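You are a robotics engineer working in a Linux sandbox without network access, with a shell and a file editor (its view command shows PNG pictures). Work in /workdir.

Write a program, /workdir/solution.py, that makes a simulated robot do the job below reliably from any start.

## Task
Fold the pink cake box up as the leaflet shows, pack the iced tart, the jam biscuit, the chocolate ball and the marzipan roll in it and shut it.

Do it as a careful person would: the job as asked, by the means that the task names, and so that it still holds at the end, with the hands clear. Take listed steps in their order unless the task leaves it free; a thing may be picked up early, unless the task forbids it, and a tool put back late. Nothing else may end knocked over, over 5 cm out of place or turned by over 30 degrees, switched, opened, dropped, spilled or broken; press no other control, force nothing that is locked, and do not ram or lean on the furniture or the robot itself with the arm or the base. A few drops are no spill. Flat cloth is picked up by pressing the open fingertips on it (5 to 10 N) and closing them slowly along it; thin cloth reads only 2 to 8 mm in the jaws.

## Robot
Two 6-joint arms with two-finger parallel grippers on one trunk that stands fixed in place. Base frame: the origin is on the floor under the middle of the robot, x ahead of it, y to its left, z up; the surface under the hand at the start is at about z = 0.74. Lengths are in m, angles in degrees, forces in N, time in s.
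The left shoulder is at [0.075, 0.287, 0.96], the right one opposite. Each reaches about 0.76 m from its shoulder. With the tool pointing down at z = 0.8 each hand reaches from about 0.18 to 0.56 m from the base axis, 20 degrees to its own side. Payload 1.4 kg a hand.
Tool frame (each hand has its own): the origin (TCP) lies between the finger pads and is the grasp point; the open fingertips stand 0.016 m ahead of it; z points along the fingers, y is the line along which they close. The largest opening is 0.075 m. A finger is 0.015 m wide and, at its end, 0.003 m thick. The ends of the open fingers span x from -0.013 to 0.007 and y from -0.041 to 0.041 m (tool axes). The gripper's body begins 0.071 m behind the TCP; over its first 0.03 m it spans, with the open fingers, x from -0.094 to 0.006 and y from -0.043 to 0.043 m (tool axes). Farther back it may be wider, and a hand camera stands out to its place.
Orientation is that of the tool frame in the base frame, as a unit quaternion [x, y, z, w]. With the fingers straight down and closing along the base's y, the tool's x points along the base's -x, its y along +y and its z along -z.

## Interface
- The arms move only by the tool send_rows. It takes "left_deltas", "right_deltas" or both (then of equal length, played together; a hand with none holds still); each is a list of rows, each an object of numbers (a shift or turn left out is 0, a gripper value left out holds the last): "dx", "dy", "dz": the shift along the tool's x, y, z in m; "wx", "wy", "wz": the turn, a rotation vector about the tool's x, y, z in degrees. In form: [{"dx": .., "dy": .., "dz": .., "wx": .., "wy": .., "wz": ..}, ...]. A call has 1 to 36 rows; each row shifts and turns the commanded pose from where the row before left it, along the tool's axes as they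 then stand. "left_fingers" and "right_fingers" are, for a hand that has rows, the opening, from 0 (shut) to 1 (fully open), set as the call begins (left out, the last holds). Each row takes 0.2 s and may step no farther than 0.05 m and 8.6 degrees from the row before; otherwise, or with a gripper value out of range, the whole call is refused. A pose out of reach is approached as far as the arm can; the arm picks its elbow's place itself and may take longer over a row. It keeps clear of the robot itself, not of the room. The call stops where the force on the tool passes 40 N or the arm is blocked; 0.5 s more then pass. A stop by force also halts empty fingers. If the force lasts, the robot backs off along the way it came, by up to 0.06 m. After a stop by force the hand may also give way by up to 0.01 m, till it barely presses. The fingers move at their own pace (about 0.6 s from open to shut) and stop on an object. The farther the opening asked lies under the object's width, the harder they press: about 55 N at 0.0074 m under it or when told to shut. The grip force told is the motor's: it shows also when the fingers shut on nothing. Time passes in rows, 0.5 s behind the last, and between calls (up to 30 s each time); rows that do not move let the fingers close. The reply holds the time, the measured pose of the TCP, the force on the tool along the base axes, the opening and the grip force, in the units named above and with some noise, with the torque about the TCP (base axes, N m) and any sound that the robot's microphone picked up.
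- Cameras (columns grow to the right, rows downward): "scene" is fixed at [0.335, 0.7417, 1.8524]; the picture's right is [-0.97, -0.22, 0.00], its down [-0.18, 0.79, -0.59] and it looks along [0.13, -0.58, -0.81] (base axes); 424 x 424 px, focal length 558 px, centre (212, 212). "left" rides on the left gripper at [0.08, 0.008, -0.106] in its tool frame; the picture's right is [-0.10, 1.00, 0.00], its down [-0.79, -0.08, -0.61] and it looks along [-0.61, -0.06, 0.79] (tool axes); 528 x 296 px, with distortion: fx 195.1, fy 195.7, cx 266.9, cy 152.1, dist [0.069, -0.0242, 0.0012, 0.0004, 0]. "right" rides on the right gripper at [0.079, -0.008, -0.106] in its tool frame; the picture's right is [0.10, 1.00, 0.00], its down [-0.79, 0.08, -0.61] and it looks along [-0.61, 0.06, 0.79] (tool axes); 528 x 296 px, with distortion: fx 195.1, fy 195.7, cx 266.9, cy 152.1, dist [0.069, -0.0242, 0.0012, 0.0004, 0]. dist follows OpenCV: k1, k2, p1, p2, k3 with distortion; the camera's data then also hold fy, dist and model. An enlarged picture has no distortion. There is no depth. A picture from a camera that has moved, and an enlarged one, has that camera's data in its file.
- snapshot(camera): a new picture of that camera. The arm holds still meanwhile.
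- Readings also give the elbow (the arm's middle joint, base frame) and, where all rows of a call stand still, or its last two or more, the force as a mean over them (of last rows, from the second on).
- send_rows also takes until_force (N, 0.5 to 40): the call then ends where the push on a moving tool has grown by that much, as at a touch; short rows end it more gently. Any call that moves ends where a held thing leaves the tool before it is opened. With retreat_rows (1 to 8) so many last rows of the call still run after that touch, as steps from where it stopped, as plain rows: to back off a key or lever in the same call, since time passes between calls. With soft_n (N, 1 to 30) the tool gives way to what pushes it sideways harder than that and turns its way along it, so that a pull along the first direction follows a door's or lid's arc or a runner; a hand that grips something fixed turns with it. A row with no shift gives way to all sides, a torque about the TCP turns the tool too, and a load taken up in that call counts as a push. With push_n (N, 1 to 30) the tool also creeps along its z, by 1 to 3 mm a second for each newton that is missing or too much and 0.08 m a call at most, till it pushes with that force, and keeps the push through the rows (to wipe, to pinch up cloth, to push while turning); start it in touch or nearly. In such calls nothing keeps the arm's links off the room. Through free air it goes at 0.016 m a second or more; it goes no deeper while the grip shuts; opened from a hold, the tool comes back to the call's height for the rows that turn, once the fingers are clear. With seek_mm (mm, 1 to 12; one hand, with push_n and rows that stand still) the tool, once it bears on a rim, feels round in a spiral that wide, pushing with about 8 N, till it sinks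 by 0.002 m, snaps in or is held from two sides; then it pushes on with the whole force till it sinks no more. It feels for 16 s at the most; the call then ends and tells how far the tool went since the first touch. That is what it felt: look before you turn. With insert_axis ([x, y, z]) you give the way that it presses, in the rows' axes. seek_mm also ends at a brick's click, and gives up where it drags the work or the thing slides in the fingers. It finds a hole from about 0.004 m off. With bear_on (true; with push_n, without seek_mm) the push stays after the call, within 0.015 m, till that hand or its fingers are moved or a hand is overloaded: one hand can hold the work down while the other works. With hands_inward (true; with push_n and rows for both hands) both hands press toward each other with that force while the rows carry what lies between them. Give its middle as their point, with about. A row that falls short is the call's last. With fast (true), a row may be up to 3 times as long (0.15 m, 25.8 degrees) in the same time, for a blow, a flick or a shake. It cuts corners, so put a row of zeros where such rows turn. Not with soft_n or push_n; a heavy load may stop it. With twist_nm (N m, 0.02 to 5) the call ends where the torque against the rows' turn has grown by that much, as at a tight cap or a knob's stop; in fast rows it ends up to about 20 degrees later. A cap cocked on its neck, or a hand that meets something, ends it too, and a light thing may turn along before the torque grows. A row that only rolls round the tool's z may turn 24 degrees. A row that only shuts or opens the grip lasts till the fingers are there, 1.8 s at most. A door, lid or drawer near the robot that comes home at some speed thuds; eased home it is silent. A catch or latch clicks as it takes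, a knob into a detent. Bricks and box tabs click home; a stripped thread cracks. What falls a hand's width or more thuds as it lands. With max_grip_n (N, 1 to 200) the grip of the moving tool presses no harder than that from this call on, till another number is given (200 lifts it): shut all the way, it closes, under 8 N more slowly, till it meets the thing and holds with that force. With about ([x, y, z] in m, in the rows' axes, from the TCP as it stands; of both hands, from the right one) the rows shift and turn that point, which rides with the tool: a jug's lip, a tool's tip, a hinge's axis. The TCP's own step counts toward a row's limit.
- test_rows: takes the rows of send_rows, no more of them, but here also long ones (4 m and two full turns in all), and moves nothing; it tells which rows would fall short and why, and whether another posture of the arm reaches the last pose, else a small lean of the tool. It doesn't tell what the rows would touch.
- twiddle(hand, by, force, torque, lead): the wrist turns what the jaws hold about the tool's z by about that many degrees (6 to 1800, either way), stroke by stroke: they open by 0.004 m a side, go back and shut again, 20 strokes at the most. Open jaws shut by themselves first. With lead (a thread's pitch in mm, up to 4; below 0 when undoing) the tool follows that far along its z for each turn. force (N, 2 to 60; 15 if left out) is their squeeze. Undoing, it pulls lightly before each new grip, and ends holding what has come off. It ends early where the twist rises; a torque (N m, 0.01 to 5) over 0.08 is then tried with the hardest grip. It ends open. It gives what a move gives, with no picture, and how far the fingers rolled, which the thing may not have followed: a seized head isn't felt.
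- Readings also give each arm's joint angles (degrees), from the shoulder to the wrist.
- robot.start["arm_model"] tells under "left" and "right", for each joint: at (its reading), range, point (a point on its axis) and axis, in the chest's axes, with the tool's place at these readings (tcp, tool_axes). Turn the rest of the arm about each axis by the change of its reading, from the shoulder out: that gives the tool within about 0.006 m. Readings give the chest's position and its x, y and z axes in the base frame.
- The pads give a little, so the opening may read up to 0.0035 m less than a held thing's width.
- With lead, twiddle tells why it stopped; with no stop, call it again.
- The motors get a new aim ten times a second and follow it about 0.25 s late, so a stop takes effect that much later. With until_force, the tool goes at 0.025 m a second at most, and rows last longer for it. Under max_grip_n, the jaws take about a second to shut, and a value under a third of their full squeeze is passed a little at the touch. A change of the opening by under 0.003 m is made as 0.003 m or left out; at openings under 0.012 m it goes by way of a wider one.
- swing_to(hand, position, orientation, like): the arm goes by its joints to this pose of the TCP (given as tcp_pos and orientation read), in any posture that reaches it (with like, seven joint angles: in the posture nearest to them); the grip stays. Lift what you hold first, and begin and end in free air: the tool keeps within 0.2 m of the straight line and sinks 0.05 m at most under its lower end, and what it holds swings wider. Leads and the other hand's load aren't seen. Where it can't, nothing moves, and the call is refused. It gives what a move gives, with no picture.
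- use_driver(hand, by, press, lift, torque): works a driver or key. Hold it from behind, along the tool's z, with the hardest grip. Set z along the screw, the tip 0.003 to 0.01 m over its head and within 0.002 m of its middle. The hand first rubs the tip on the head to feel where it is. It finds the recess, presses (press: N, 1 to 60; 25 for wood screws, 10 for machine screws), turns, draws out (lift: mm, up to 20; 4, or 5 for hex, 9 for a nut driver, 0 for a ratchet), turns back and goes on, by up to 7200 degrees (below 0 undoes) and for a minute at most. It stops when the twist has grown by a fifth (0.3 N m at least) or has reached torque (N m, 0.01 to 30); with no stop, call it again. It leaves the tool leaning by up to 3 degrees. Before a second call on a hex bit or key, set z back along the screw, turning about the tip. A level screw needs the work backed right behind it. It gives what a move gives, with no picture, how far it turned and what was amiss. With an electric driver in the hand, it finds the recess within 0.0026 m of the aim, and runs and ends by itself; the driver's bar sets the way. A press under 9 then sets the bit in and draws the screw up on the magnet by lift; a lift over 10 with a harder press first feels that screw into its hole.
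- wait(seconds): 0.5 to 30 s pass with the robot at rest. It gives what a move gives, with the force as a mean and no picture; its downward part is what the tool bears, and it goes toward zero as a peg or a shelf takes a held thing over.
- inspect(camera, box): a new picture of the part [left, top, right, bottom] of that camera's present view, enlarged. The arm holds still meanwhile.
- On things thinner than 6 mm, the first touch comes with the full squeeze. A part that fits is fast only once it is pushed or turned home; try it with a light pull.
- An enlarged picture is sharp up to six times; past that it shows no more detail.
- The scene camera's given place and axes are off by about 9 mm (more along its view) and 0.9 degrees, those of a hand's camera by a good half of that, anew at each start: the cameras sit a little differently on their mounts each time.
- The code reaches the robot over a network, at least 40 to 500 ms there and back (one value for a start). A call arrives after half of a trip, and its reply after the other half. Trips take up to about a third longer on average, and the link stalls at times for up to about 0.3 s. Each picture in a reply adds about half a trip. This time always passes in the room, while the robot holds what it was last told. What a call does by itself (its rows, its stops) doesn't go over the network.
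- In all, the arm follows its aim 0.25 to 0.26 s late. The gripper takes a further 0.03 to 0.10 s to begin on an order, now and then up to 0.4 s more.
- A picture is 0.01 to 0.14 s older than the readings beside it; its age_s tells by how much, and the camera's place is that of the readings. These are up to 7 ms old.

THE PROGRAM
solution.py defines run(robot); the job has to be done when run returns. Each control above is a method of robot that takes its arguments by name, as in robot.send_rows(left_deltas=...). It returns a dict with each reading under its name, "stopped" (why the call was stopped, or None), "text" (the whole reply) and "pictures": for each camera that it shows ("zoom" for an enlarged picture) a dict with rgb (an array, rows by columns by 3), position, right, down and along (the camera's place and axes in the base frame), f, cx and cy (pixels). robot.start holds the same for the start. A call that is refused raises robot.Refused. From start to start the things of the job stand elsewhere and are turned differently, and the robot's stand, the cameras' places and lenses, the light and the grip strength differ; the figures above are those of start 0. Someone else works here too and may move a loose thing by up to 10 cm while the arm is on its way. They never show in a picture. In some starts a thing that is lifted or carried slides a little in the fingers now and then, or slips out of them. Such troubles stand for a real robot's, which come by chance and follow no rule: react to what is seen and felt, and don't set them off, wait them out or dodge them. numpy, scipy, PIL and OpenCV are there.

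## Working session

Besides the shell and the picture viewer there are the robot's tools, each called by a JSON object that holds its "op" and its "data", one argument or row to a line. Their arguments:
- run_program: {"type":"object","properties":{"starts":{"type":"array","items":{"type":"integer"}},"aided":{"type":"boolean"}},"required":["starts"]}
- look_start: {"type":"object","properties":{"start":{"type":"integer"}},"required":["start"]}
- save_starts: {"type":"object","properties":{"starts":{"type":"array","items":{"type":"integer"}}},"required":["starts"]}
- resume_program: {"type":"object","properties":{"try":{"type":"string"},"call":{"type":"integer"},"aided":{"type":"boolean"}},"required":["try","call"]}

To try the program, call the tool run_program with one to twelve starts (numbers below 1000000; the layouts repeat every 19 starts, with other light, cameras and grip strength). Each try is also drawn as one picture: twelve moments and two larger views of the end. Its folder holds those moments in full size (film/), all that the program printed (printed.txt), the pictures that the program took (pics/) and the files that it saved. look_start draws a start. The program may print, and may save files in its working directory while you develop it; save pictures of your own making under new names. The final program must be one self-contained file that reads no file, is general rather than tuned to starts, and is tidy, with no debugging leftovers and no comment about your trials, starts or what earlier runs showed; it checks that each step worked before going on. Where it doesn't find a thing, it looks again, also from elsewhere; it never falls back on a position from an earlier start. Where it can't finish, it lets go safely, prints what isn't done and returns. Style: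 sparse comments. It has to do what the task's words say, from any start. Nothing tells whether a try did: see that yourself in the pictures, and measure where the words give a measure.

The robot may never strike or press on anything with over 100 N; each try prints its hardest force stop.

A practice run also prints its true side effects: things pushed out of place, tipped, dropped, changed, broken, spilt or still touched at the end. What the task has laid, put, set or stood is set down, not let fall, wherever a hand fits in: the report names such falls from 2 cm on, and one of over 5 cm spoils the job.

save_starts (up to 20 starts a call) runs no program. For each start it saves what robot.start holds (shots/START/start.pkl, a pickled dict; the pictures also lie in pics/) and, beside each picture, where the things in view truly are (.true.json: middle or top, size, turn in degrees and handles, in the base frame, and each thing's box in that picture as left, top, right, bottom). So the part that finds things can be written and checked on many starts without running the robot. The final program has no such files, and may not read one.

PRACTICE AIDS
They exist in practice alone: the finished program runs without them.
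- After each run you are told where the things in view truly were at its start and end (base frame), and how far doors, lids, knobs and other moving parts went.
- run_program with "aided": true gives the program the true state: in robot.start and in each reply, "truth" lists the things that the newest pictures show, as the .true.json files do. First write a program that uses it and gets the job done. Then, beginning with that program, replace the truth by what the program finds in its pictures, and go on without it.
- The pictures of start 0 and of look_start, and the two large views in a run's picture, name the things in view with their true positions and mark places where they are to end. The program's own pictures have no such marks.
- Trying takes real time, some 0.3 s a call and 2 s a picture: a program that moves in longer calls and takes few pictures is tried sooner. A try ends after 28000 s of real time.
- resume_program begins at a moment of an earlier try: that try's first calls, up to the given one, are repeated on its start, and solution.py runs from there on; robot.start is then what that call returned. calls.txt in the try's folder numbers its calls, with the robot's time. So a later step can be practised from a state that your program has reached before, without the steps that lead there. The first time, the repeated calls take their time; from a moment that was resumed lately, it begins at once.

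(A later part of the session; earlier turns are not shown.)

View /workdir/tmp/m.jpg

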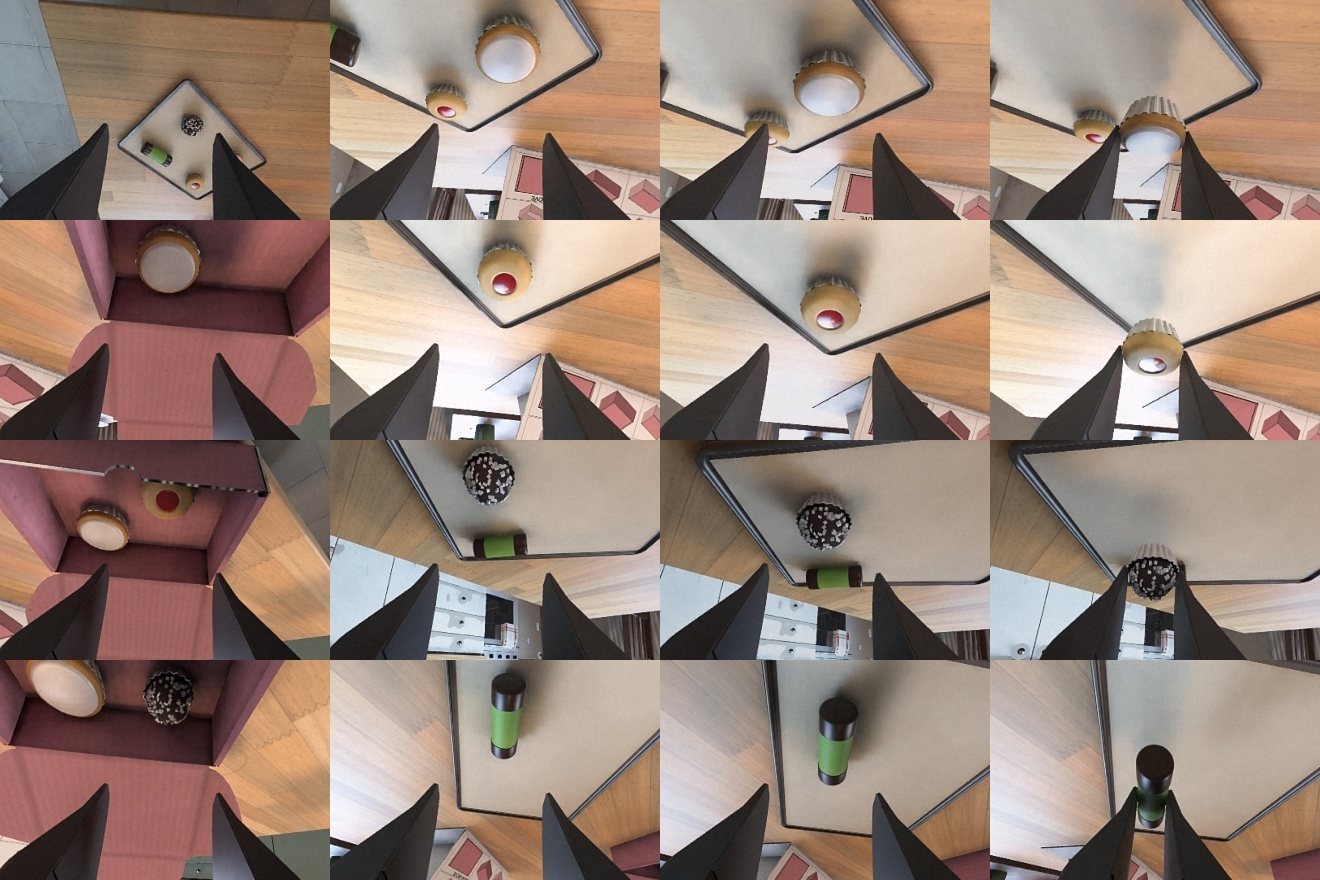

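```bash
cd /workdir && ls && wc -l src/*.py dev/*.py && cat src/a_geometry.py
```

```text
dev
lay.py
lay2.py
lg.sh
mont.py
pics
runs
shots
solution.py
src
start0
tmp
   215 src/a_geometry.py
   164 src/b_vision.py
   274 src/c_rig.py
   101 src/d_hands.py
   221 src/e_fold.py
    68 src/f_pack.py
    11 dev/b1.py
     2 dev/build.py
     5 dev/colchk.py
    48 dev/colfit.py
    17 dev/colfit2.py
    24 dev/colfit3.py
    17 dev/colfit4.py
    21 dev/colfit5.py
  1043 dev/core.py
     5 dev/d1.py
    10 dev/d2.py
    11 dev/d3.py
     5 dev/d4.py
    19 dev/dbg.py
    57 dev/design.py
    44 dev/dry.py
    83 dev/harness.py
    55 dev/kin.py
   213 dev/lib.py
    93 dev/old_fold.py
   125 dev/old_hands.py
    24 dev/ortho.py
    29 dev/p1.py
    12 dev/sol_039.py
    11 dev/t1.py
    16 dev/t10.py
    12 dev/t11.py
    13 dev/t2.py
    11 dev/t3.py
     8 dev/t4.py
    16 dev/t5.py
     8 dev/t6.py
    22 dev/t7.py
    18 dev/t8.py
    20 dev/t9.py
   120 dev/vis.py
    29 dev/viz.py
    35 dev/w1.py
    47 dev/w2.py
    40 dev/w3.py
  3442 total
"""Folds the roll-end cake box, packs the four cakes and shuts it. Lengths are in mm, angles in degrees."""
from collections import namedtuple
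from itertools import product

import cv2
import numpy as np
from scipy.ndimage import gaussian_filter1d, map_coordinates
from scipy.spatial.distance import cdist
from scipy.spatial.transform import Rotation

X, Y, Z = np.eye(3)
O = np.zeros(3)
DOWN = np.diag([-1.0, 1.0, -1.0])
TABLE = 740.0


class Failure(Exception):
    pass


def vec(*values):
    return np.array(values, float)


def unit(v):
    return np.asarray(v, float) / np.linalg.norm(v)


def turn(rotvec):
    return cv2.Rodrigues(np.radians(np.asarray(rotvec, float)))[0]


def rot(axis, angle):
    return turn(unit(axis) * angle)


def rotvec(R):
    return np.degrees(Rotation.from_matrix(R).as_rotvec())


def heading(angle):
    return rot(Z, angle) @ X


def bearing(v):
    return np.degrees(np.arctan2(v[1], v[0]))


def wrap(angle, period=360):
    return (angle + period / 2) % period - period / 2


# ---------------------------------------------------------------- arm kinematics; a pose is (fingertips, tool axes)

TIP = vec(0, 0, 16)
JOINT_RANGE = np.array([[-148, 173], [-88, 118], [32, 175], [-88, 88], [2, 178], [-118, 118]], float)
JOINT_STIFFNESS = vec(80, 80, 80, 10, 10, 10) * 1000
JOINT_DRAG = vec(0.1, 0.35, 0.28, 0.17, 0.17, 0.17)
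UPPER_ARM, FOREARM, ELBOW_BEND, REACH = 264.0, 252.3, np.radians(13.77), 507.0


def shoulder(side):
    return vec(60, 300 * side, 960)


def inverse(side, tip, R, reach=np.inf):
    wrist = tip - 43.8 * R[:, 0] - 182.4 * R[:, 2] - shoulder(side)
    out = heading(bearing(wrist))
    z = R[:, 2]
    pitch = np.arctan2(z @ out, z[2]) % (2 * np.pi)
    r, h = wrist @ out - 20 - 74 * np.sin(pitch), wrist[2] - 74 * np.cos(pitch)
    r = min(r, np.sqrt(reach ** 2 - h * h))
    c = (r * r + h * h - UPPER_ARM ** 2 - FOREARM ** 2) / (2 * UPPER_ARM * FOREARM)
    elbow = np.arccos(np.clip(c, -1, 1))
    q2 = np.arctan2(r, h) - np.arctan2(FOREARM * np.sin(elbow), UPPER_ARM + FOREARM * np.cos(elbow))
    q3 = elbow + ELBOW_BEND
    x = out * np.cos(pitch) - Z * np.sin(pitch)
    roll = np.arctan2(np.cross(x, R[:, 0]) @ z, x @ R[:, 0])
    lean = np.arcsin(np.clip(z @ np.cross(Z, out), -1, 1))
    return np.degrees([-side * np.arctan2(out[1], out[0]), q2, q3, pitch - q2 - q3,
                       np.pi / 2 + side * lean, -side * roll])


def links(side, joints):
    """The pose, and a point on each joint's axis and that axis."""
    q = np.radians(joints)
    out = heading(-side * joints[0])
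    across = vec(-out[1], out[0], 0)
    link = lambda a: out * np.sin(a) + Z * np.cos(a)
    pitch = q[1] + q[2] + q[3]
    p2 = shoulder(side) + 20 * out
    p3 = p2 + UPPER_ARM * link(q[1])
    p4 = p3 + FOREARM * link(q[1] + q[2] - ELBOW_BEND)
    p5 = p4 + 74 * link(pitch)
    lean = side * (q[4] - np.pi / 2)
    x0, z = link(pitch + np.pi / 2), link(pitch) * np.cos(lean) + across * np.sin(lean)
    x = rot(z, -side * joints[5]) @ x0
    points = np.array([shoulder(side), p2, p3, p4, p5, p5])
    axes = np.array([-side * Z, across, across, across, -side * x0, -side * z])
    return p5 + 43.8 * x + 182.4 * z, np.c_[x, np.cross(z, x), z], points, axes


def forward(side, joints):
    return links(side, joints)[:2]


def jacobian(side, joints):
    tip, _, points, axes = links(side, joints)
    return np.c_[np.cross(axes, tip - points), axes].T


def within_reach(side, tip, R):
    """The pose, drawn in toward the shoulder and turned as far as the joints' ranges call for."""
    return forward(side, np.clip(inverse(side, tip, R, 504), JOINT_RANGE[:, 0] + 2, JOINT_RANGE[:, 1] - 2))


def joint_margin(joints):
    return min(np.min(joints - JOINT_RANGE[:, 0]), np.min(JOINT_RANGE[:, 1] - joints))


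HAND_BALLS = np.array([[-50, 0, -155], [-80, 54, -84], [-80, -54, -84], [85, 0, -134], [15, 0, -120],
                       [-12, 55, -55], [-12, -55, -55], [0, 30, -10], [0, -30, -10]], float)
BALL_RADII = vec(50, 20, 20, 36, 22, 28, 24, 22, 14, 14, 14, 8, 12, 12, 8, 8)


def arm_balls(side, joints):
    """The centres of balls that cover the arm from the elbow on."""
    tip, R, (_, _, elbow, wrist, hub, _), axes = links(side, joints)
    motor = 75 * side * axes[4]
    return np.r_[np.linspace(elbow, wrist, 4), [(wrist + hub) / 2 + motor, hub + motor, hub], tip + HAND_BALLS @ R.T]


def hand_distance(points, opening):
    """How far points, given in the tool's axes from the fingertips, are from the fingers, gripper and camera."""
    x, y, height = points[:, 0], np.abs(points[:, 1]), -points[:, 2]
    fingers = np.max([x - 7, 0.6 * (-x - 7 - 1.4 * height), opening / 2 - y, y - opening / 2 - 2.5 - 0.3 * height,
                      -height, height - 63], 0)
    body = np.max([x - 7, -x - 94, y - 40 - 0.27 * opening, 63 - height], 0)
    return np.min([fingers, body, np.linalg.norm(points - [80, 0, -130], axis=1) - 30], 0)


# ---------------------------------------------------------------- the box; x points to the lid, y to the left

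CARD = 1.5
HALF_DEPTH, HALF_WIDTH, HEIGHT = 58.5, 90.8, 52.0
EAR = [(60, 88.5), (60, 138.5), (64.5, 142.5), (93, 142.5), (106.5, 118), (109, 88.5)]
WING = [(112.5, 82.4), (114.5, 91), (120, 100), (133, 112), (146, 120), (158, 125.5), (202.5, 125.5), (217.5, 82.4)]


def mirrored(half):
    return half + [(x, -y) for x, y in half[::-1]]


def scaled(outline, sx, sy):
    return [(x * sx, y * sy) for x, y in outline]


# Each panel: its parent, a point on its crease, the crease's axis and its outline on the flat blank.
PANELS = {
    'floor': (None, O, X, mirrored([(-58.5, 90.8), (58.5, 90.8)])),
    'front': ('floor', -58.5 * X, Y, mirrored([(-100.2, 3), (-103, 7.4), (-110.5, 10.5), (-110.5, 88.5), (-58.5, 88.5)])),
    'back': ('floor', 58.5 * X, -Y, mirrored([(58.5, 88.5), (110.7, 88.5)])),
    'lid': ('back', 110.7 * X, -Y, mirrored([(110.7, 82.4), (223.5, 82.4)])),
    'tuck': ('lid', 223.5 * X, -Y, mirrored([(223.5, 78), (247, 78), (256, 76), (263, 71), (267.5, 64), (269.5, 55)])),
}
for _name, _s in (('left', 1), ('right', -1)):
    for _part, _parent, _y, _outline in (
            ('outer', 'floor', 90.8, [(-58.5, 90.8), (-58.5, 142.8), (58.5, 142.8), (58.5, 90.8)]),
            ('top', _name + ' outer', 142.8, [(-55.5, 142.8), (-55.5, 147.6), (55.5, 147.6), (55.5, 142.8)]),
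            ('inner', _name + ' top', 147.6, [(-55.5, 147.6), (-52.7, 197.2), (52.7, 197.2), (55.5, 147.6)]),
            ('front ear', 'front', 88.5, scaled(EAR, -1, 1)),
            ('back ear', 'back', 88.5, EAR),
            ('wing', 'lid', 82.4, WING)):
        PANELS[f'{_name} {_part}'] = (_parent, _y * _s * Y, _s * X, scaled(_outline, 1, _s))
FLAPS = list(PANELS)[1:]


def panel_frames(angles):
    """Where each panel's flat coordinates lie in the box's frame, for the angles of FLAPS."""
    frames = {'floor': (CARD / 2 * Z, np.eye(3))}
    for name, angle in zip(FLAPS, angles):
        parent, point, axis, _ = PANELS[name]
        (o, R), Q = frames[parent], turn(axis * angle)
        frames[name] = (o + R @ (point - Q @ point), R @ Q)
    return frames


def rim_points(step):
    points, tangents, owners = [], [], []
    for i, (_, _, _, outline) in enumerate(PANELS.values()):
        corners = np.c_[outline, np.zeros(len(outline))]
        for a, b in zip(corners, np.roll(corners, -1, 0)):
            n = int(np.ceil(np.linalg.norm(b - a) / step))
            points += [a + (b - a) * k / n for k in range(n)]
            tangents += [(b - a) / n] * n
            owners += [i] * n
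    return np.array(points), np.array(tangents), np.array(owners)


def face_points(step):
    grid = np.mgrid[-110:270:step, -192:197:step].reshape(2, -1).T.astype(float)
    inside = [(x, y, 0, i) for i, panel in enumerate(PANELS.values()) for x, y in grid
              if cv2.pointPolygonTest(np.float32(panel[3]), (x, y), True) > 1]
    return np.array(inside)[:, :3], np.array(inside)[:, 3].astype(int)


RIM, RIM_STEP, RIM_OWNER = rim_points(5)
FACE, FACE_OWNER = face_points(16)


def place(angles, points, owners):
    origins, axes = map(np.array, zip(*panel_frames(angles).values()))
    return origins[owners] + np.einsum('nij,nj->ni', axes[owners], points), axes[owners]
```

```bash
cd /workdir && cat src/b_vision.py
```

```text
# ---------------------------------------------------------------- pictures

class Picture:
    def __init__(self, data):
        self.rgb = np.asarray(data['rgb'])
        self.position = np.array(data['position']) * 1000
        self.axes = Rotation.from_matrix(np.c_[data['right'], data['down'], data['along']]).as_matrix()
        self.focal = vec(data['f'], data.get('fy', data['f']))
        self.centre = vec(data['cx'], data['cy']) - 0.5
        self.distortion = np.array(data.get('dist', [0] * 5), float)
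        self.smooth = cv2.GaussianBlur(self.rgb.astype(np.float32), (0, 0), 0.7)
        logs = np.log(self.smooth + 8)
        self.pinkness = 0.6 * logs[..., 0] + logs[..., 2] - 1.6 * logs[..., 1]
        self.brightness = self.smooth.max(2)
        self.dark = self.brightness < 0.45 * np.percentile(self.brightness, 75)
        reddish = (logs[..., 0] > logs[..., 1] + 0.15) & (self.brightness > 45)
        candidates = self.pinkness[reddish & (self.pinkness > 0.12) & (self.brightness > 90)]
        self.pinkness -= np.median(candidates) if len(candidates) > 500 else 0.25
        self.pink = reddish & (self.pinkness > -0.11)
        self.evidence = np.where(self.pink, 1, np.where(self.dark, 0, -1)).astype(np.int8)

    def project(self, points):
        """Pixels of points given in the camera's axes."""
        xy = points[..., :2] / np.maximum(points[..., 2:], 2)
        r2 = np.minimum(np.sum(xy * xy, -1, keepdims=True), 3)
        k1, k2, p1, p2, _ = self.distortion
        xy = xy * (1 + k1 * r2 + k2 * r2 * r2 + 2 * (xy @ [p2, p1])[..., None] * (r2 < 3)) + r2 * [p2, p1]
        return self.centre + self.focal * xy

    def rays(self, pixels):
        K = np.array([[self.focal[0], 0, self.centre[0]], [0, self.focal[1], self.centre[1]], [0, 0, 1]])
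        xy = cv2.undistortPoints(np.asarray(pixels, float).reshape(-1, 1, 2), K, self.distortion).reshape(-1, 2)
        return np.c_[xy, np.ones(len(xy))]

    def holds(self, pixels, border=0):
        return np.all((pixels >= border) & (pixels <= np.array(self.rgb.shape[1::-1]) - 1 - border), -1)

    def lookup(self, image, pixels):
        """The image's value at each pixel, 0 outside of it."""
        inside = self.holds(pixels)
        u, v = np.moveaxis(np.rint(pixels * inside[..., None]).astype(int), -1, 0)
        return image[v, u] * inside

    def silhouette(self, position, axes, angles):
        pixels = self.project((place(angles, RIM, RIM_OWNER)[0] - position) @ axes)
        pixels = np.int32(np.clip(pixels, -2e4, 2e4) * 8)
        mask = np.zeros(self.rgb.shape[:2], np.uint8)
        for i in range(len(PANELS)):
            cv2.fillPoly(mask, [pixels[RIM_OWNER == i]], 1, shift=3)
        return mask

    def agreement(self, position, axes, angles):
        return int(np.sum(self.evidence * self.silhouette(position, axes, angles)))

    def match_outline(self, position, axes, angles, span):
        """The rim points on the box's silhouette, with the pixel and normal of the pink edge nearest to each."""
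        points, frames = place(angles, RIM + RIM_STEP / 2, RIM_OWNER)
        facing = np.sign(np.sum(frames[:, :, 2] * (position - points), 1))[:, None]
        points = points + facing * frames[:, :, 2] * CARD / 2
        pixels = self.project((points - position) @ axes)
        ahead = points + 0.2 * np.einsum('nij,nj->ni', frames, RIM_STEP)
        normals = (self.project((ahead - position) @ axes) - pixels)[:, ::-1] * [-1, 1]
        normals /= np.linalg.norm(normals, axis=1, keepdims=True) + 1e-9
        mask = self.silhouette(position, axes, angles).astype(int)
        side = self.lookup(mask, pixels - 3.5 * normals) - self.lookup(mask, pixels + 3.5 * normals)
        use = np.flatnonzero((side != 0) & self.holds(pixels, 5) & ((points - position) @ axes[:, 2] > 40))
        pixels, normals = pixels[use], normals[use] * side[use, None]
        offsets = np.arange(-span - 3, span + 3.1, 0.5)
        where = np.moveaxis(pixels[:, None] + offsets[:, None] * normals[:, None], -1, 0)[::-1]
        pinkness = map_coordinates(self.pinkness, where, order=1, mode='nearest')
        brightness = map_coordinates(self.brightness, where, order=1, mode='nearest')
        slope = -2 * gaussian_filter1d(pinkness, 2, order=1, axis=1)
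        usable = (np.roll(brightness, -6, 1) > 0.6 * np.roll(brightness, 6, 1)) & (np.roll(pinkness, 6, 1) > -0.13)
        usable[:, :6] = usable[:, -6:] = False
        best = np.argmax(slope * usable * np.exp(-0.35 * (offsets / span) ** 2), 1).clip(1, len(offsets) - 2)
        rows = np.arange(len(use))
        a, b, c = (slope[rows, best + k] for k in (-1, 0, 1))
        shift = offsets[best] + np.clip(0.25 * (a - c) / np.minimum(a - 2 * b + c, -1e-9), -0.5, 0.5)
        found = (b > 0.035) & usable[rows, best]
        local = (RIM + RIM_STEP / 2 + facing * Z * CARD / 2)[use][found]
        return local, RIM_OWNER[use][found], (pixels + shift[:, None] * normals)[found], normals[found]

    def fingertips(self, expected):
        """The pixels where the flanks of the two open fingers meet, or None against a busy background."""
        grey = cv2.GaussianBlur(self.rgb.astype(np.float32).max(2), (0, 0), 0.5)
        tips = []
        for u0, v0 in np.rint(expected).astype(int):
            patch = grey[v0 - 22:v0 + 45, u0 - 35:u0 + 36]
            finger, ground = np.percentile(patch[-12:], 10), np.median(patch[:15])
            labels = cv2.connectedComponents(np.uint8(patch < finger + 0.45 * (ground - finger)))[1]
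            if not labels[-1].any():
                return None
            blob = labels == np.bincount(labels[-1][labels[-1] > 0]).argmax()
            top = np.flatnonzero(blob.any(1))[0]
            if not 2 <= top <= 42:
                return None
            rows, flanks = np.arange(top + 4, top + 20), []
            for row in rows:
                columns = np.flatnonzero(blob[row])
                if columns[0] < 5 or columns[-1] > 65:
                    return None
                for column, way in ((columns[0], -1), (columns[-1], 1)):
                    profile = patch[row, column + way * np.arange(-2, 5)]
                    low, high = min(profile[:3].min(), patch[row, columns].min() + 15), profile[-2:].mean()
                    below = np.flatnonzero(profile[:-1] < (low + high) / 2)
                    if len(below) == 0 or high - low < 25:
                        return None
                    k = below[-1]
                    part = ((low + high) / 2 - profile[k]) / max(profile[k + 1] - profile[k], 1e-3)
                    flanks.append(column + way * (k - 2 + part))
            flanks = np.reshape(flanks, (-1, 2))
            slopes, starts = np.polyfit(rows, flanks, 1)
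            if np.std(rows[:, None] * slopes + starts - flanks, 0).max() > 0.5:
                return None
            row = (7 - (starts[1] - starts[0])) / (slopes[1] - slopes[0])
            tips.append((u0 - 35 + np.mean(slopes * row + starts), v0 - 22 + row))
        return np.array(tips)


def fit_box(picture, position, axes, angles, covariance, spans):
    """Corrects the camera's pose in the box's frame and the flaps' angles, whose joint covariance is given.
    Returns the correction, its covariance and how many rim points agree with it."""
    prior = np.linalg.inv(covariance)
    change, information, inliers = np.zeros(len(prior)), prior, 0
    for span in spans:
        p, R, a = position + change[:3], turn(change[3:6]) @ axes, angles + change[6:]
        local, owners, pixels, normals = picture.match_outline(p, R, a, span)
        if len(local) < 12:
            return change, np.linalg.inv(information), 0

        def misfit(d):
            points = place(angles + d[6:], local, owners)[0] - position - d[:3]
            return np.sum((picture.project(points @ turn(d[3:6]) @ axes) - pixels) * normals, 1)

        error = misfit(change)
        J = np.array([(misfit(change + 0.01 * e) - error) / 0.01 for e in np.eye(len(prior))]).T
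        error, origin = error - J @ change, change
        for k in range(10):
            weights = 0.4 / (1 + ((error + J @ change) / max(0.8, span / 3 * 0.75 ** k)) ** 2)
            information = J.T @ (J * weights[:, None]) + prior
            change = -np.linalg.solve(information, J.T @ (weights * error))
        inliers = int(np.sum(np.abs(misfit(change)) < 1.3))
        if span <= 6 and np.abs(J @ (change - origin)).max() < 0.5:
            break
    return change, np.linalg.inv(information), inliers


def search_box(views, angles, centre, reach, yaws):
    """The box poses (x, y, yaw) around centre that best cover the pink in views of (picture, position, axes)."""
    points = place(angles, FACE, FACE_OWNER)[0]
    shifts = np.mgrid[-reach:reach + 1:12, -reach:reach + 1:12, 0:1].reshape(3, -1).T + vec(*centre[:2], TABLE)
    best = []
    for yaw in yaws:
        score = 0
        for picture, position, axes in views:
            worth = cv2.GaussianBlur(np.where(picture.evidence < 0, -2, picture.evidence).astype(np.float32), (0, 0), 3)
            seen = np.float32((shifts - position) @ axes)[:, None] + np.float32(points @ rot(Z, yaw).T @ axes)
            score = score + picture.lookup(worth, picture.project(seen)).sum(1)
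        best.append((score.max(), *shifts[score.argmax(), :2], yaw))
    best = np.array(best)
    peaks = (best[:, 0] >= np.roll(best[:, 0], 1)) & (best[:, 0] >= np.roll(best[:, 0], -1))
    return best[peaks][np.argsort(-best[peaks, 0])][:3, 1:]
```

```bash
cd /workdir && cat src/c_rig.py
```

```text
# ---------------------------------------------------------------- the robot and what it knows

BOX, ANGLES = slice(0, 3), slice(3, 3 + len(FLAPS))
FINGER_APEXES = np.array([[3, -38.75, -2.3], [3, 38.75, -2.3]])


class Arm:
    def __init__(self, name, start):
        self.name, self.side = name, 1 if name == 'left' else -1
        first = ANGLES.stop + (12 if self.side < 0 else 0)
        self.offsets, self.mount_errors = slice(first, first + 6), slice(first + 6, first + 12)
        self.read(start)
        self.command = self.sent = self.reading
        self.sag, self.drag = np.zeros(6), np.zeros(6)
        self.looked_from = self.joints
        self.calibrations = 0
        (tip, R), picture = self.reading, Picture(start['pictures'][name])
        self.mount = R.T @ (picture.position - tip), R.T @ picture.axes

    def read(self, reply):
        R = Rotation.from_quat(reply[self.name + '_orientation']).as_matrix()
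        self.reading = np.array(reply[self.name + '_tcp_pos']) * 1000 + R @ TIP, R
        self.joints = inverse(self.side, *self.reading)
        self.width = reply[self.name + '_width'] * 1000

    def lead(self, pose):
        """Takes a pose as the next command; returns what to send so that sag and friction are made up for."""
        joints = inverse(self.side, *pose, REACH)
        self.drag = np.clip(self.drag + (joints - inverse(self.side, *self.command, REACH)) / 2, -JOINT_DRAG, JOINT_DRAG)
        self.command = pose
        return forward(self.side, np.clip(joints + self.sag + self.drag, JOINT_RANGE[:, 0] + 1, JOINT_RANGE[:, 1] - 1))

    def strain(self):
        return inverse(self.side, *self.sent) - self.joints - self.sag - self.drag

    def camera_mount(self, state):
        errors = state[self.mount_errors]
        return self.mount[0] + errors[:3], turn(errors[3:]) @ self.mount[1]

    def camera(self, state):
        tip, R = forward(self.side, self.joints + state[self.offsets])
        position, axes = self.camera_mount(state)
        return tip + R @ position, R @ axes


def box_frame(state):
    return vec(state[0], state[1], TABLE), rot(Z, state[2])


def rows_between(start, goal, step, swing):
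    """Rows that take the fingertips straight to the goal, each with the pose it ends in."""
    (tip0, R0), (tip1, R1) = start, goal
    w = rotvec(R0.T @ R1)
    n = max(1, int(np.ceil(max(np.linalg.norm(tip1 - tip0) / step, np.linalg.norm(w) / swing))))
    poses = [(tip0 + (tip1 - tip0) * k / n, R0 @ turn(w * k / n)) for k in range(n + 1)]
    rows = []
    for (a, A), (b, B) in zip(poses, poses[1:]):
        shift = A.T @ (b - B @ TIP - a + A @ TIP) / 1000
        rows.append((dict(zip(('dx', 'dy', 'dz', 'wx', 'wy', 'wz'), map(float, (*shift, *w / n)))), (b, B)))
    return rows


class Rig:
    """Keeps one Kalman estimate of the box's pose, its flaps' angles and each arm's joint and camera errors."""

    def __init__(self, robot):
        self.robot = robot
        self.left, self.right = self.arms = [Arm(name, robot.start) for name in ('left', 'right')]
        self.state = np.zeros(ANGLES.stop + 24)
        arm_errors = [1.2, 1.2, 1.2, 1.8, 1.8, 1.8, 4, 4, 4, 0.35, 0.35, 0.35]
        self.covariance = np.diag(vec(100, 100, 30, *[0.05] * len(FLAPS), *arm_errors * 2) ** 2)
        self.stopped, self.clicks = None, 0

    def angle(self, flap):
        return self.state[ANGLES][FLAPS.index(flap)]

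    def doubt(self, flap):
        return np.sqrt(np.diag(self.covariance)[ANGLES][FLAPS.index(flap)])

    def assume(self, index, value, doubt):
        self.state[index] = value
        self.covariance[index, :] = self.covariance[:, index] = 0
        self.covariance[index, index] = doubt ** 2

    def expect(self, flap, angle, doubt):
        self.assume(ANGLES.start + FLAPS.index(flap), angle, doubt)

    def loosen(self, shift, yaw):
        self.covariance[BOX, BOX] += np.diag([shift, shift, yaw]) ** 2

    def angles(self, shape):
        return [shape.get(flap, angle) for flap, angle in zip(FLAPS, self.state[ANGLES])]

    def on(self, panel, point, shape=None):
        """Where a point of the flat blank lies in the box's frame, as it's folded now or with some other angles."""
        o, R = panel_frames(self.angles(shape or {}))[panel]
        return o + R @ point

    def to_world(self, point, R):
        o, B = box_frame(self.state)
        return o + B @ point, B @ R

    def pose(self, arm):
        """Where the fingertips truly are, in the base frame."""
        return forward(arm.side, arm.joints + self.state[arm.offsets])

    def where(self, arm, at=O):
        (o, B), (tip, R) = box_frame(self.state), self.pose(arm)
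        return B.T @ (tip + R @ at - o)

    def aim_world(self, arm, point, R, force=O, at=O):
        """The command that brings the tool's point `at` there and lets it push with that force."""
        joints = inverse(arm.side, point - R @ at, R)
        torques = jacobian(arm.side, joints).T @ np.r_[force, np.cross(R @ at, force)]
        return forward(arm.side, joints - self.state[arm.offsets] + np.degrees(torques / JOINT_STIFFNESS))

    def aim(self, arm, point, R, force=O, at=O):
        return self.aim_world(arm, *self.to_world(point, R), box_frame(self.state)[1] @ force, at)

    def push(self, arm):
        """The force that the joints' deflection tells of, in the box's axes."""
        weights = 1 / vec(6, 8, 7, 0.7, 0.7, 0.7)
        torques = JOINT_STIFFNESS * np.radians(arm.strain())
        J = jacobian(arm.side, arm.joints)[:3]
        return box_frame(self.state)[1].T @ np.linalg.lstsq(J.T * weights[:, None], weights * torques, rcond=None)[0]

    def take(self, reply):
        for arm in self.arms:
            arm.read(reply)
        self.stopped = reply['stopped'] or ('out of reach' if 'out of reach' in reply['text'] else None)
        self.clicks += reply['text'].count('click')
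        return reply

    def run(self, paths, step=25, swing=7.5, openings=None, pause=0, **options):
        """Plays the arms' lists of commands together; tells whether they ran to their end."""
        plans = {}
        for arm, path in paths.items():
            plans[arm], path = [], [arm.lead(pose) for pose in path]
            for start, goal in zip([arm.sent] + path, path or [arm.sent]):
                plans[arm] += rows_between(start, goal, step, swing)
        length = max(map(len, plans.values())) + pause
        for first in range(0, length, 36):
            arguments = dict(options)
            for arm, plan in plans.items():
                plan += [({'dx': 0.0}, plan[-1][1])] * (length - len(plan))
                arguments[arm.name + '_deltas'] = [row for row, _ in plan[first:first + 36]]
                arm.sent = plan[first:first + 36][-1][1]
            for arm, opening in (openings or {}).items():
                arguments[arm.name + '_fingers'] = float(np.clip(opening / 75, 0, 1))
            self.take(self.robot.send_rows(**arguments))
            if self.stopped:
                for arm in plans:
                    arm.command = arm.sent = arm.reading
                return False
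        return True

    def move(self, arm, *path, opening=None, **options):
        return self.run({arm: list(path)}, openings=None if opening is None else {arm: opening}, **options)

    def wait(self, seconds):
        self.take(self.robot.wait(seconds=seconds))

    def transit(self, arm, goal, height):
        """Commands that rise to a height over the table, swing over by the joints and come down on the goal."""
        def raised(tip, R):
            return within_reach(arm.side, vec(*tip[:2], max(tip[2], TABLE + height)), R)

        ends = [raised(*arm.command), raised(*goal)]
        first, last = (inverse(arm.side, *pose) for pose in ends)
        path = [ends[0]]
        n = int(np.ceil(max(np.abs(last - first).max() / 14, np.linalg.norm(ends[1][0] - ends[0][0]) / 70, 1)))
        path += [raised(*forward(arm.side, first + (last - first) * k / n)) for k in range(1, n + 1)]
        return [pose for before, pose in zip([arm.command] + path, path + [goal])
                if np.linalg.norm(pose[0] - before[0]) + np.linalg.norm(pose[1] - before[1]) > 1e-3]

    def snapshot(self, arm):
        picture = Picture(self.robot.snapshot(camera=arm.name)['pictures'][arm.name])
        R = picture.axes @ arm.mount[1].T
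        arm.joints = inverse(arm.side, picture.position - R @ arm.mount[0], R)
        moved = np.minimum(np.abs(arm.joints - arm.looked_from) / 25, 1)
        self.covariance[arm.offsets, arm.offsets] += np.diag(0.04 * moved + 0.002)
        arm.looked_from = arm.joints
        if not self.stopped:
            arm.sag = np.clip(arm.sag + arm.strain(), -2, 2)
        if arm.width > 74 and arm.calibrations < 4:
            self.calibrate(arm, picture)
        return picture

    def linearise(self, function, indices):
        J = np.zeros((len(function(self.state)), len(self.state)))
        for i in indices:
            J[:, i] = (function(self.state + 0.01 * np.eye(len(self.state))[i]) - function(self.state)) / 0.01
        return J

    def calibrate(self, arm, picture):
        """Learns how the camera sits from where it sees the open fingertips."""
        def apexes(state):
            position, axes = arm.camera_mount(state)
            return picture.project((FINGER_APEXES - position) @ axes).ravel()

        seen = picture.fingertips(picture.project((FINGER_APEXES - arm.mount[0]) @ arm.mount[1]))
        if seen is None:
            return
        J = self.linearise(apexes, np.r_[arm.mount_errors])
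        spread, surprise = J @ self.covariance @ J.T + 0.8 ** 2 * np.eye(4), seen.ravel() - apexes(self.state)
        if surprise @ np.linalg.solve(spread, surprise) < 20:
            gain = self.covariance @ J.T @ np.linalg.inv(spread)
            self.state = self.state + gain @ surprise
            self.covariance = self.covariance - gain @ J @ self.covariance
            arm.calibrations += 1

    def view(self, arm, state=None):
        """The camera's pose in the box's frame."""
        state = self.state if state is None else state
        (o, B), (position, axes) = box_frame(state), arm.camera(state)
        return B.T @ (position - o), B.T @ axes

    def register(self, arm, picture, spans=(20, 12, 6, 4, 3, 3), needed=25):
        """Updates the estimate from a picture if the box is found in it about where it's expected."""
        position, axes = self.view(arm)

        def seen(state):
            p, R = self.view(arm, state)
            return np.r_[p - position, rotvec(R @ axes.T), state[ANGLES] - self.state[ANGLES]]

        J = self.linearise(seen, np.r_[BOX, ANGLES, arm.offsets, arm.mount_errors])
        spread = J @ self.covariance @ J.T + np.diag(np.r_[[0.3] * 3, [0.1] * 3, [0.01] * len(FLAPS)]) ** 2
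        change, left, inliers = fit_box(picture, position, axes, self.state[ANGLES], spread, spans)
        mask = picture.silhouette(position + change[:3], turn(change[3:6]) @ axes, self.state[ANGLES] + change[6:])
        core = cv2.erode(mask, np.ones((5, 5), np.uint8)) > 0
        around = cv2.dilate(mask, np.ones((41, 41), np.uint8)) > cv2.dilate(mask, np.ones((7, 7), np.uint8))
        self.quality = inliers, np.sum(picture.pink & around) / max(np.sum(picture.pink & core), 1), \
            np.sum((picture.evidence < 0) & core) / max(np.sum(picture.pink & core), 1)
        if inliers < needed or self.quality[1] > 0.06:
            return False
        gain = self.covariance @ J.T @ np.linalg.inv(spread)
        self.state = self.state + gain @ change
        self.covariance = self.covariance - gain @ (spread - left) @ gain.T
        return True

    def scan(self, arm, picture, flap, low, high):
        """Sets a flap to the angle that suits the picture best."""
        view, index = self.view(arm), FLAPS.index(flap)
        candidates = np.arange(low, high + 1, 5.0)
        scores = np.array([picture.agreement(*view, np.where(np.arange(len(FLAPS)) == index, a, self.state[ANGLES]))
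                           for a in candidates])
        good = candidates[scores > scores.max() - 40]
        self.expect(flap, good[np.argmin(np.abs(good - self.angle(flap)))], max(5, np.ptp(good) / 2))

    def recover(self, arm, picture, reach, yaws, others=()):
        """Searches a picture for a box that isn't where it was expected."""
        before = self.state, self.covariance
        others = [(p, p.position, p.axes) for p in others]
        best, best_score = before, -np.inf
        for pose in search_box([(picture, *arm.camera(self.state))] + others, self.state[ANGLES], self.state[BOX], reach, yaws):
            self.state, self.covariance = before[0].copy(), before[1].copy()
            for i in range(3):
                self.assume(i, pose[i], (20, 20, 8)[i])
            if self.register(arm, picture, (30, 20, 12, 6, 4, 3, 3), 50):
                o, B = box_frame(self.state)
                views = [(picture, *self.view(arm))] + [(p, B.T @ (position - o), B.T @ axes) for p, position, axes in others]
                score = sum(p.agreement(position, axes, self.state[ANGLES]) for p, position, axes in views)
                if score > best_score:
                    best, best_score = (self.state, self.covariance), score
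        self.state, self.covariance = best
        return best is not before

    def look(self, arm, scans=()):
        picture = self.snapshot(arm)
        for flap, low, high in scans:
            self.scan(arm, picture, flap, low, high)
        return self.register(arm, picture) or self.recover(arm, picture, 132, self.state[2] + np.arange(-48, 49, 6))
```

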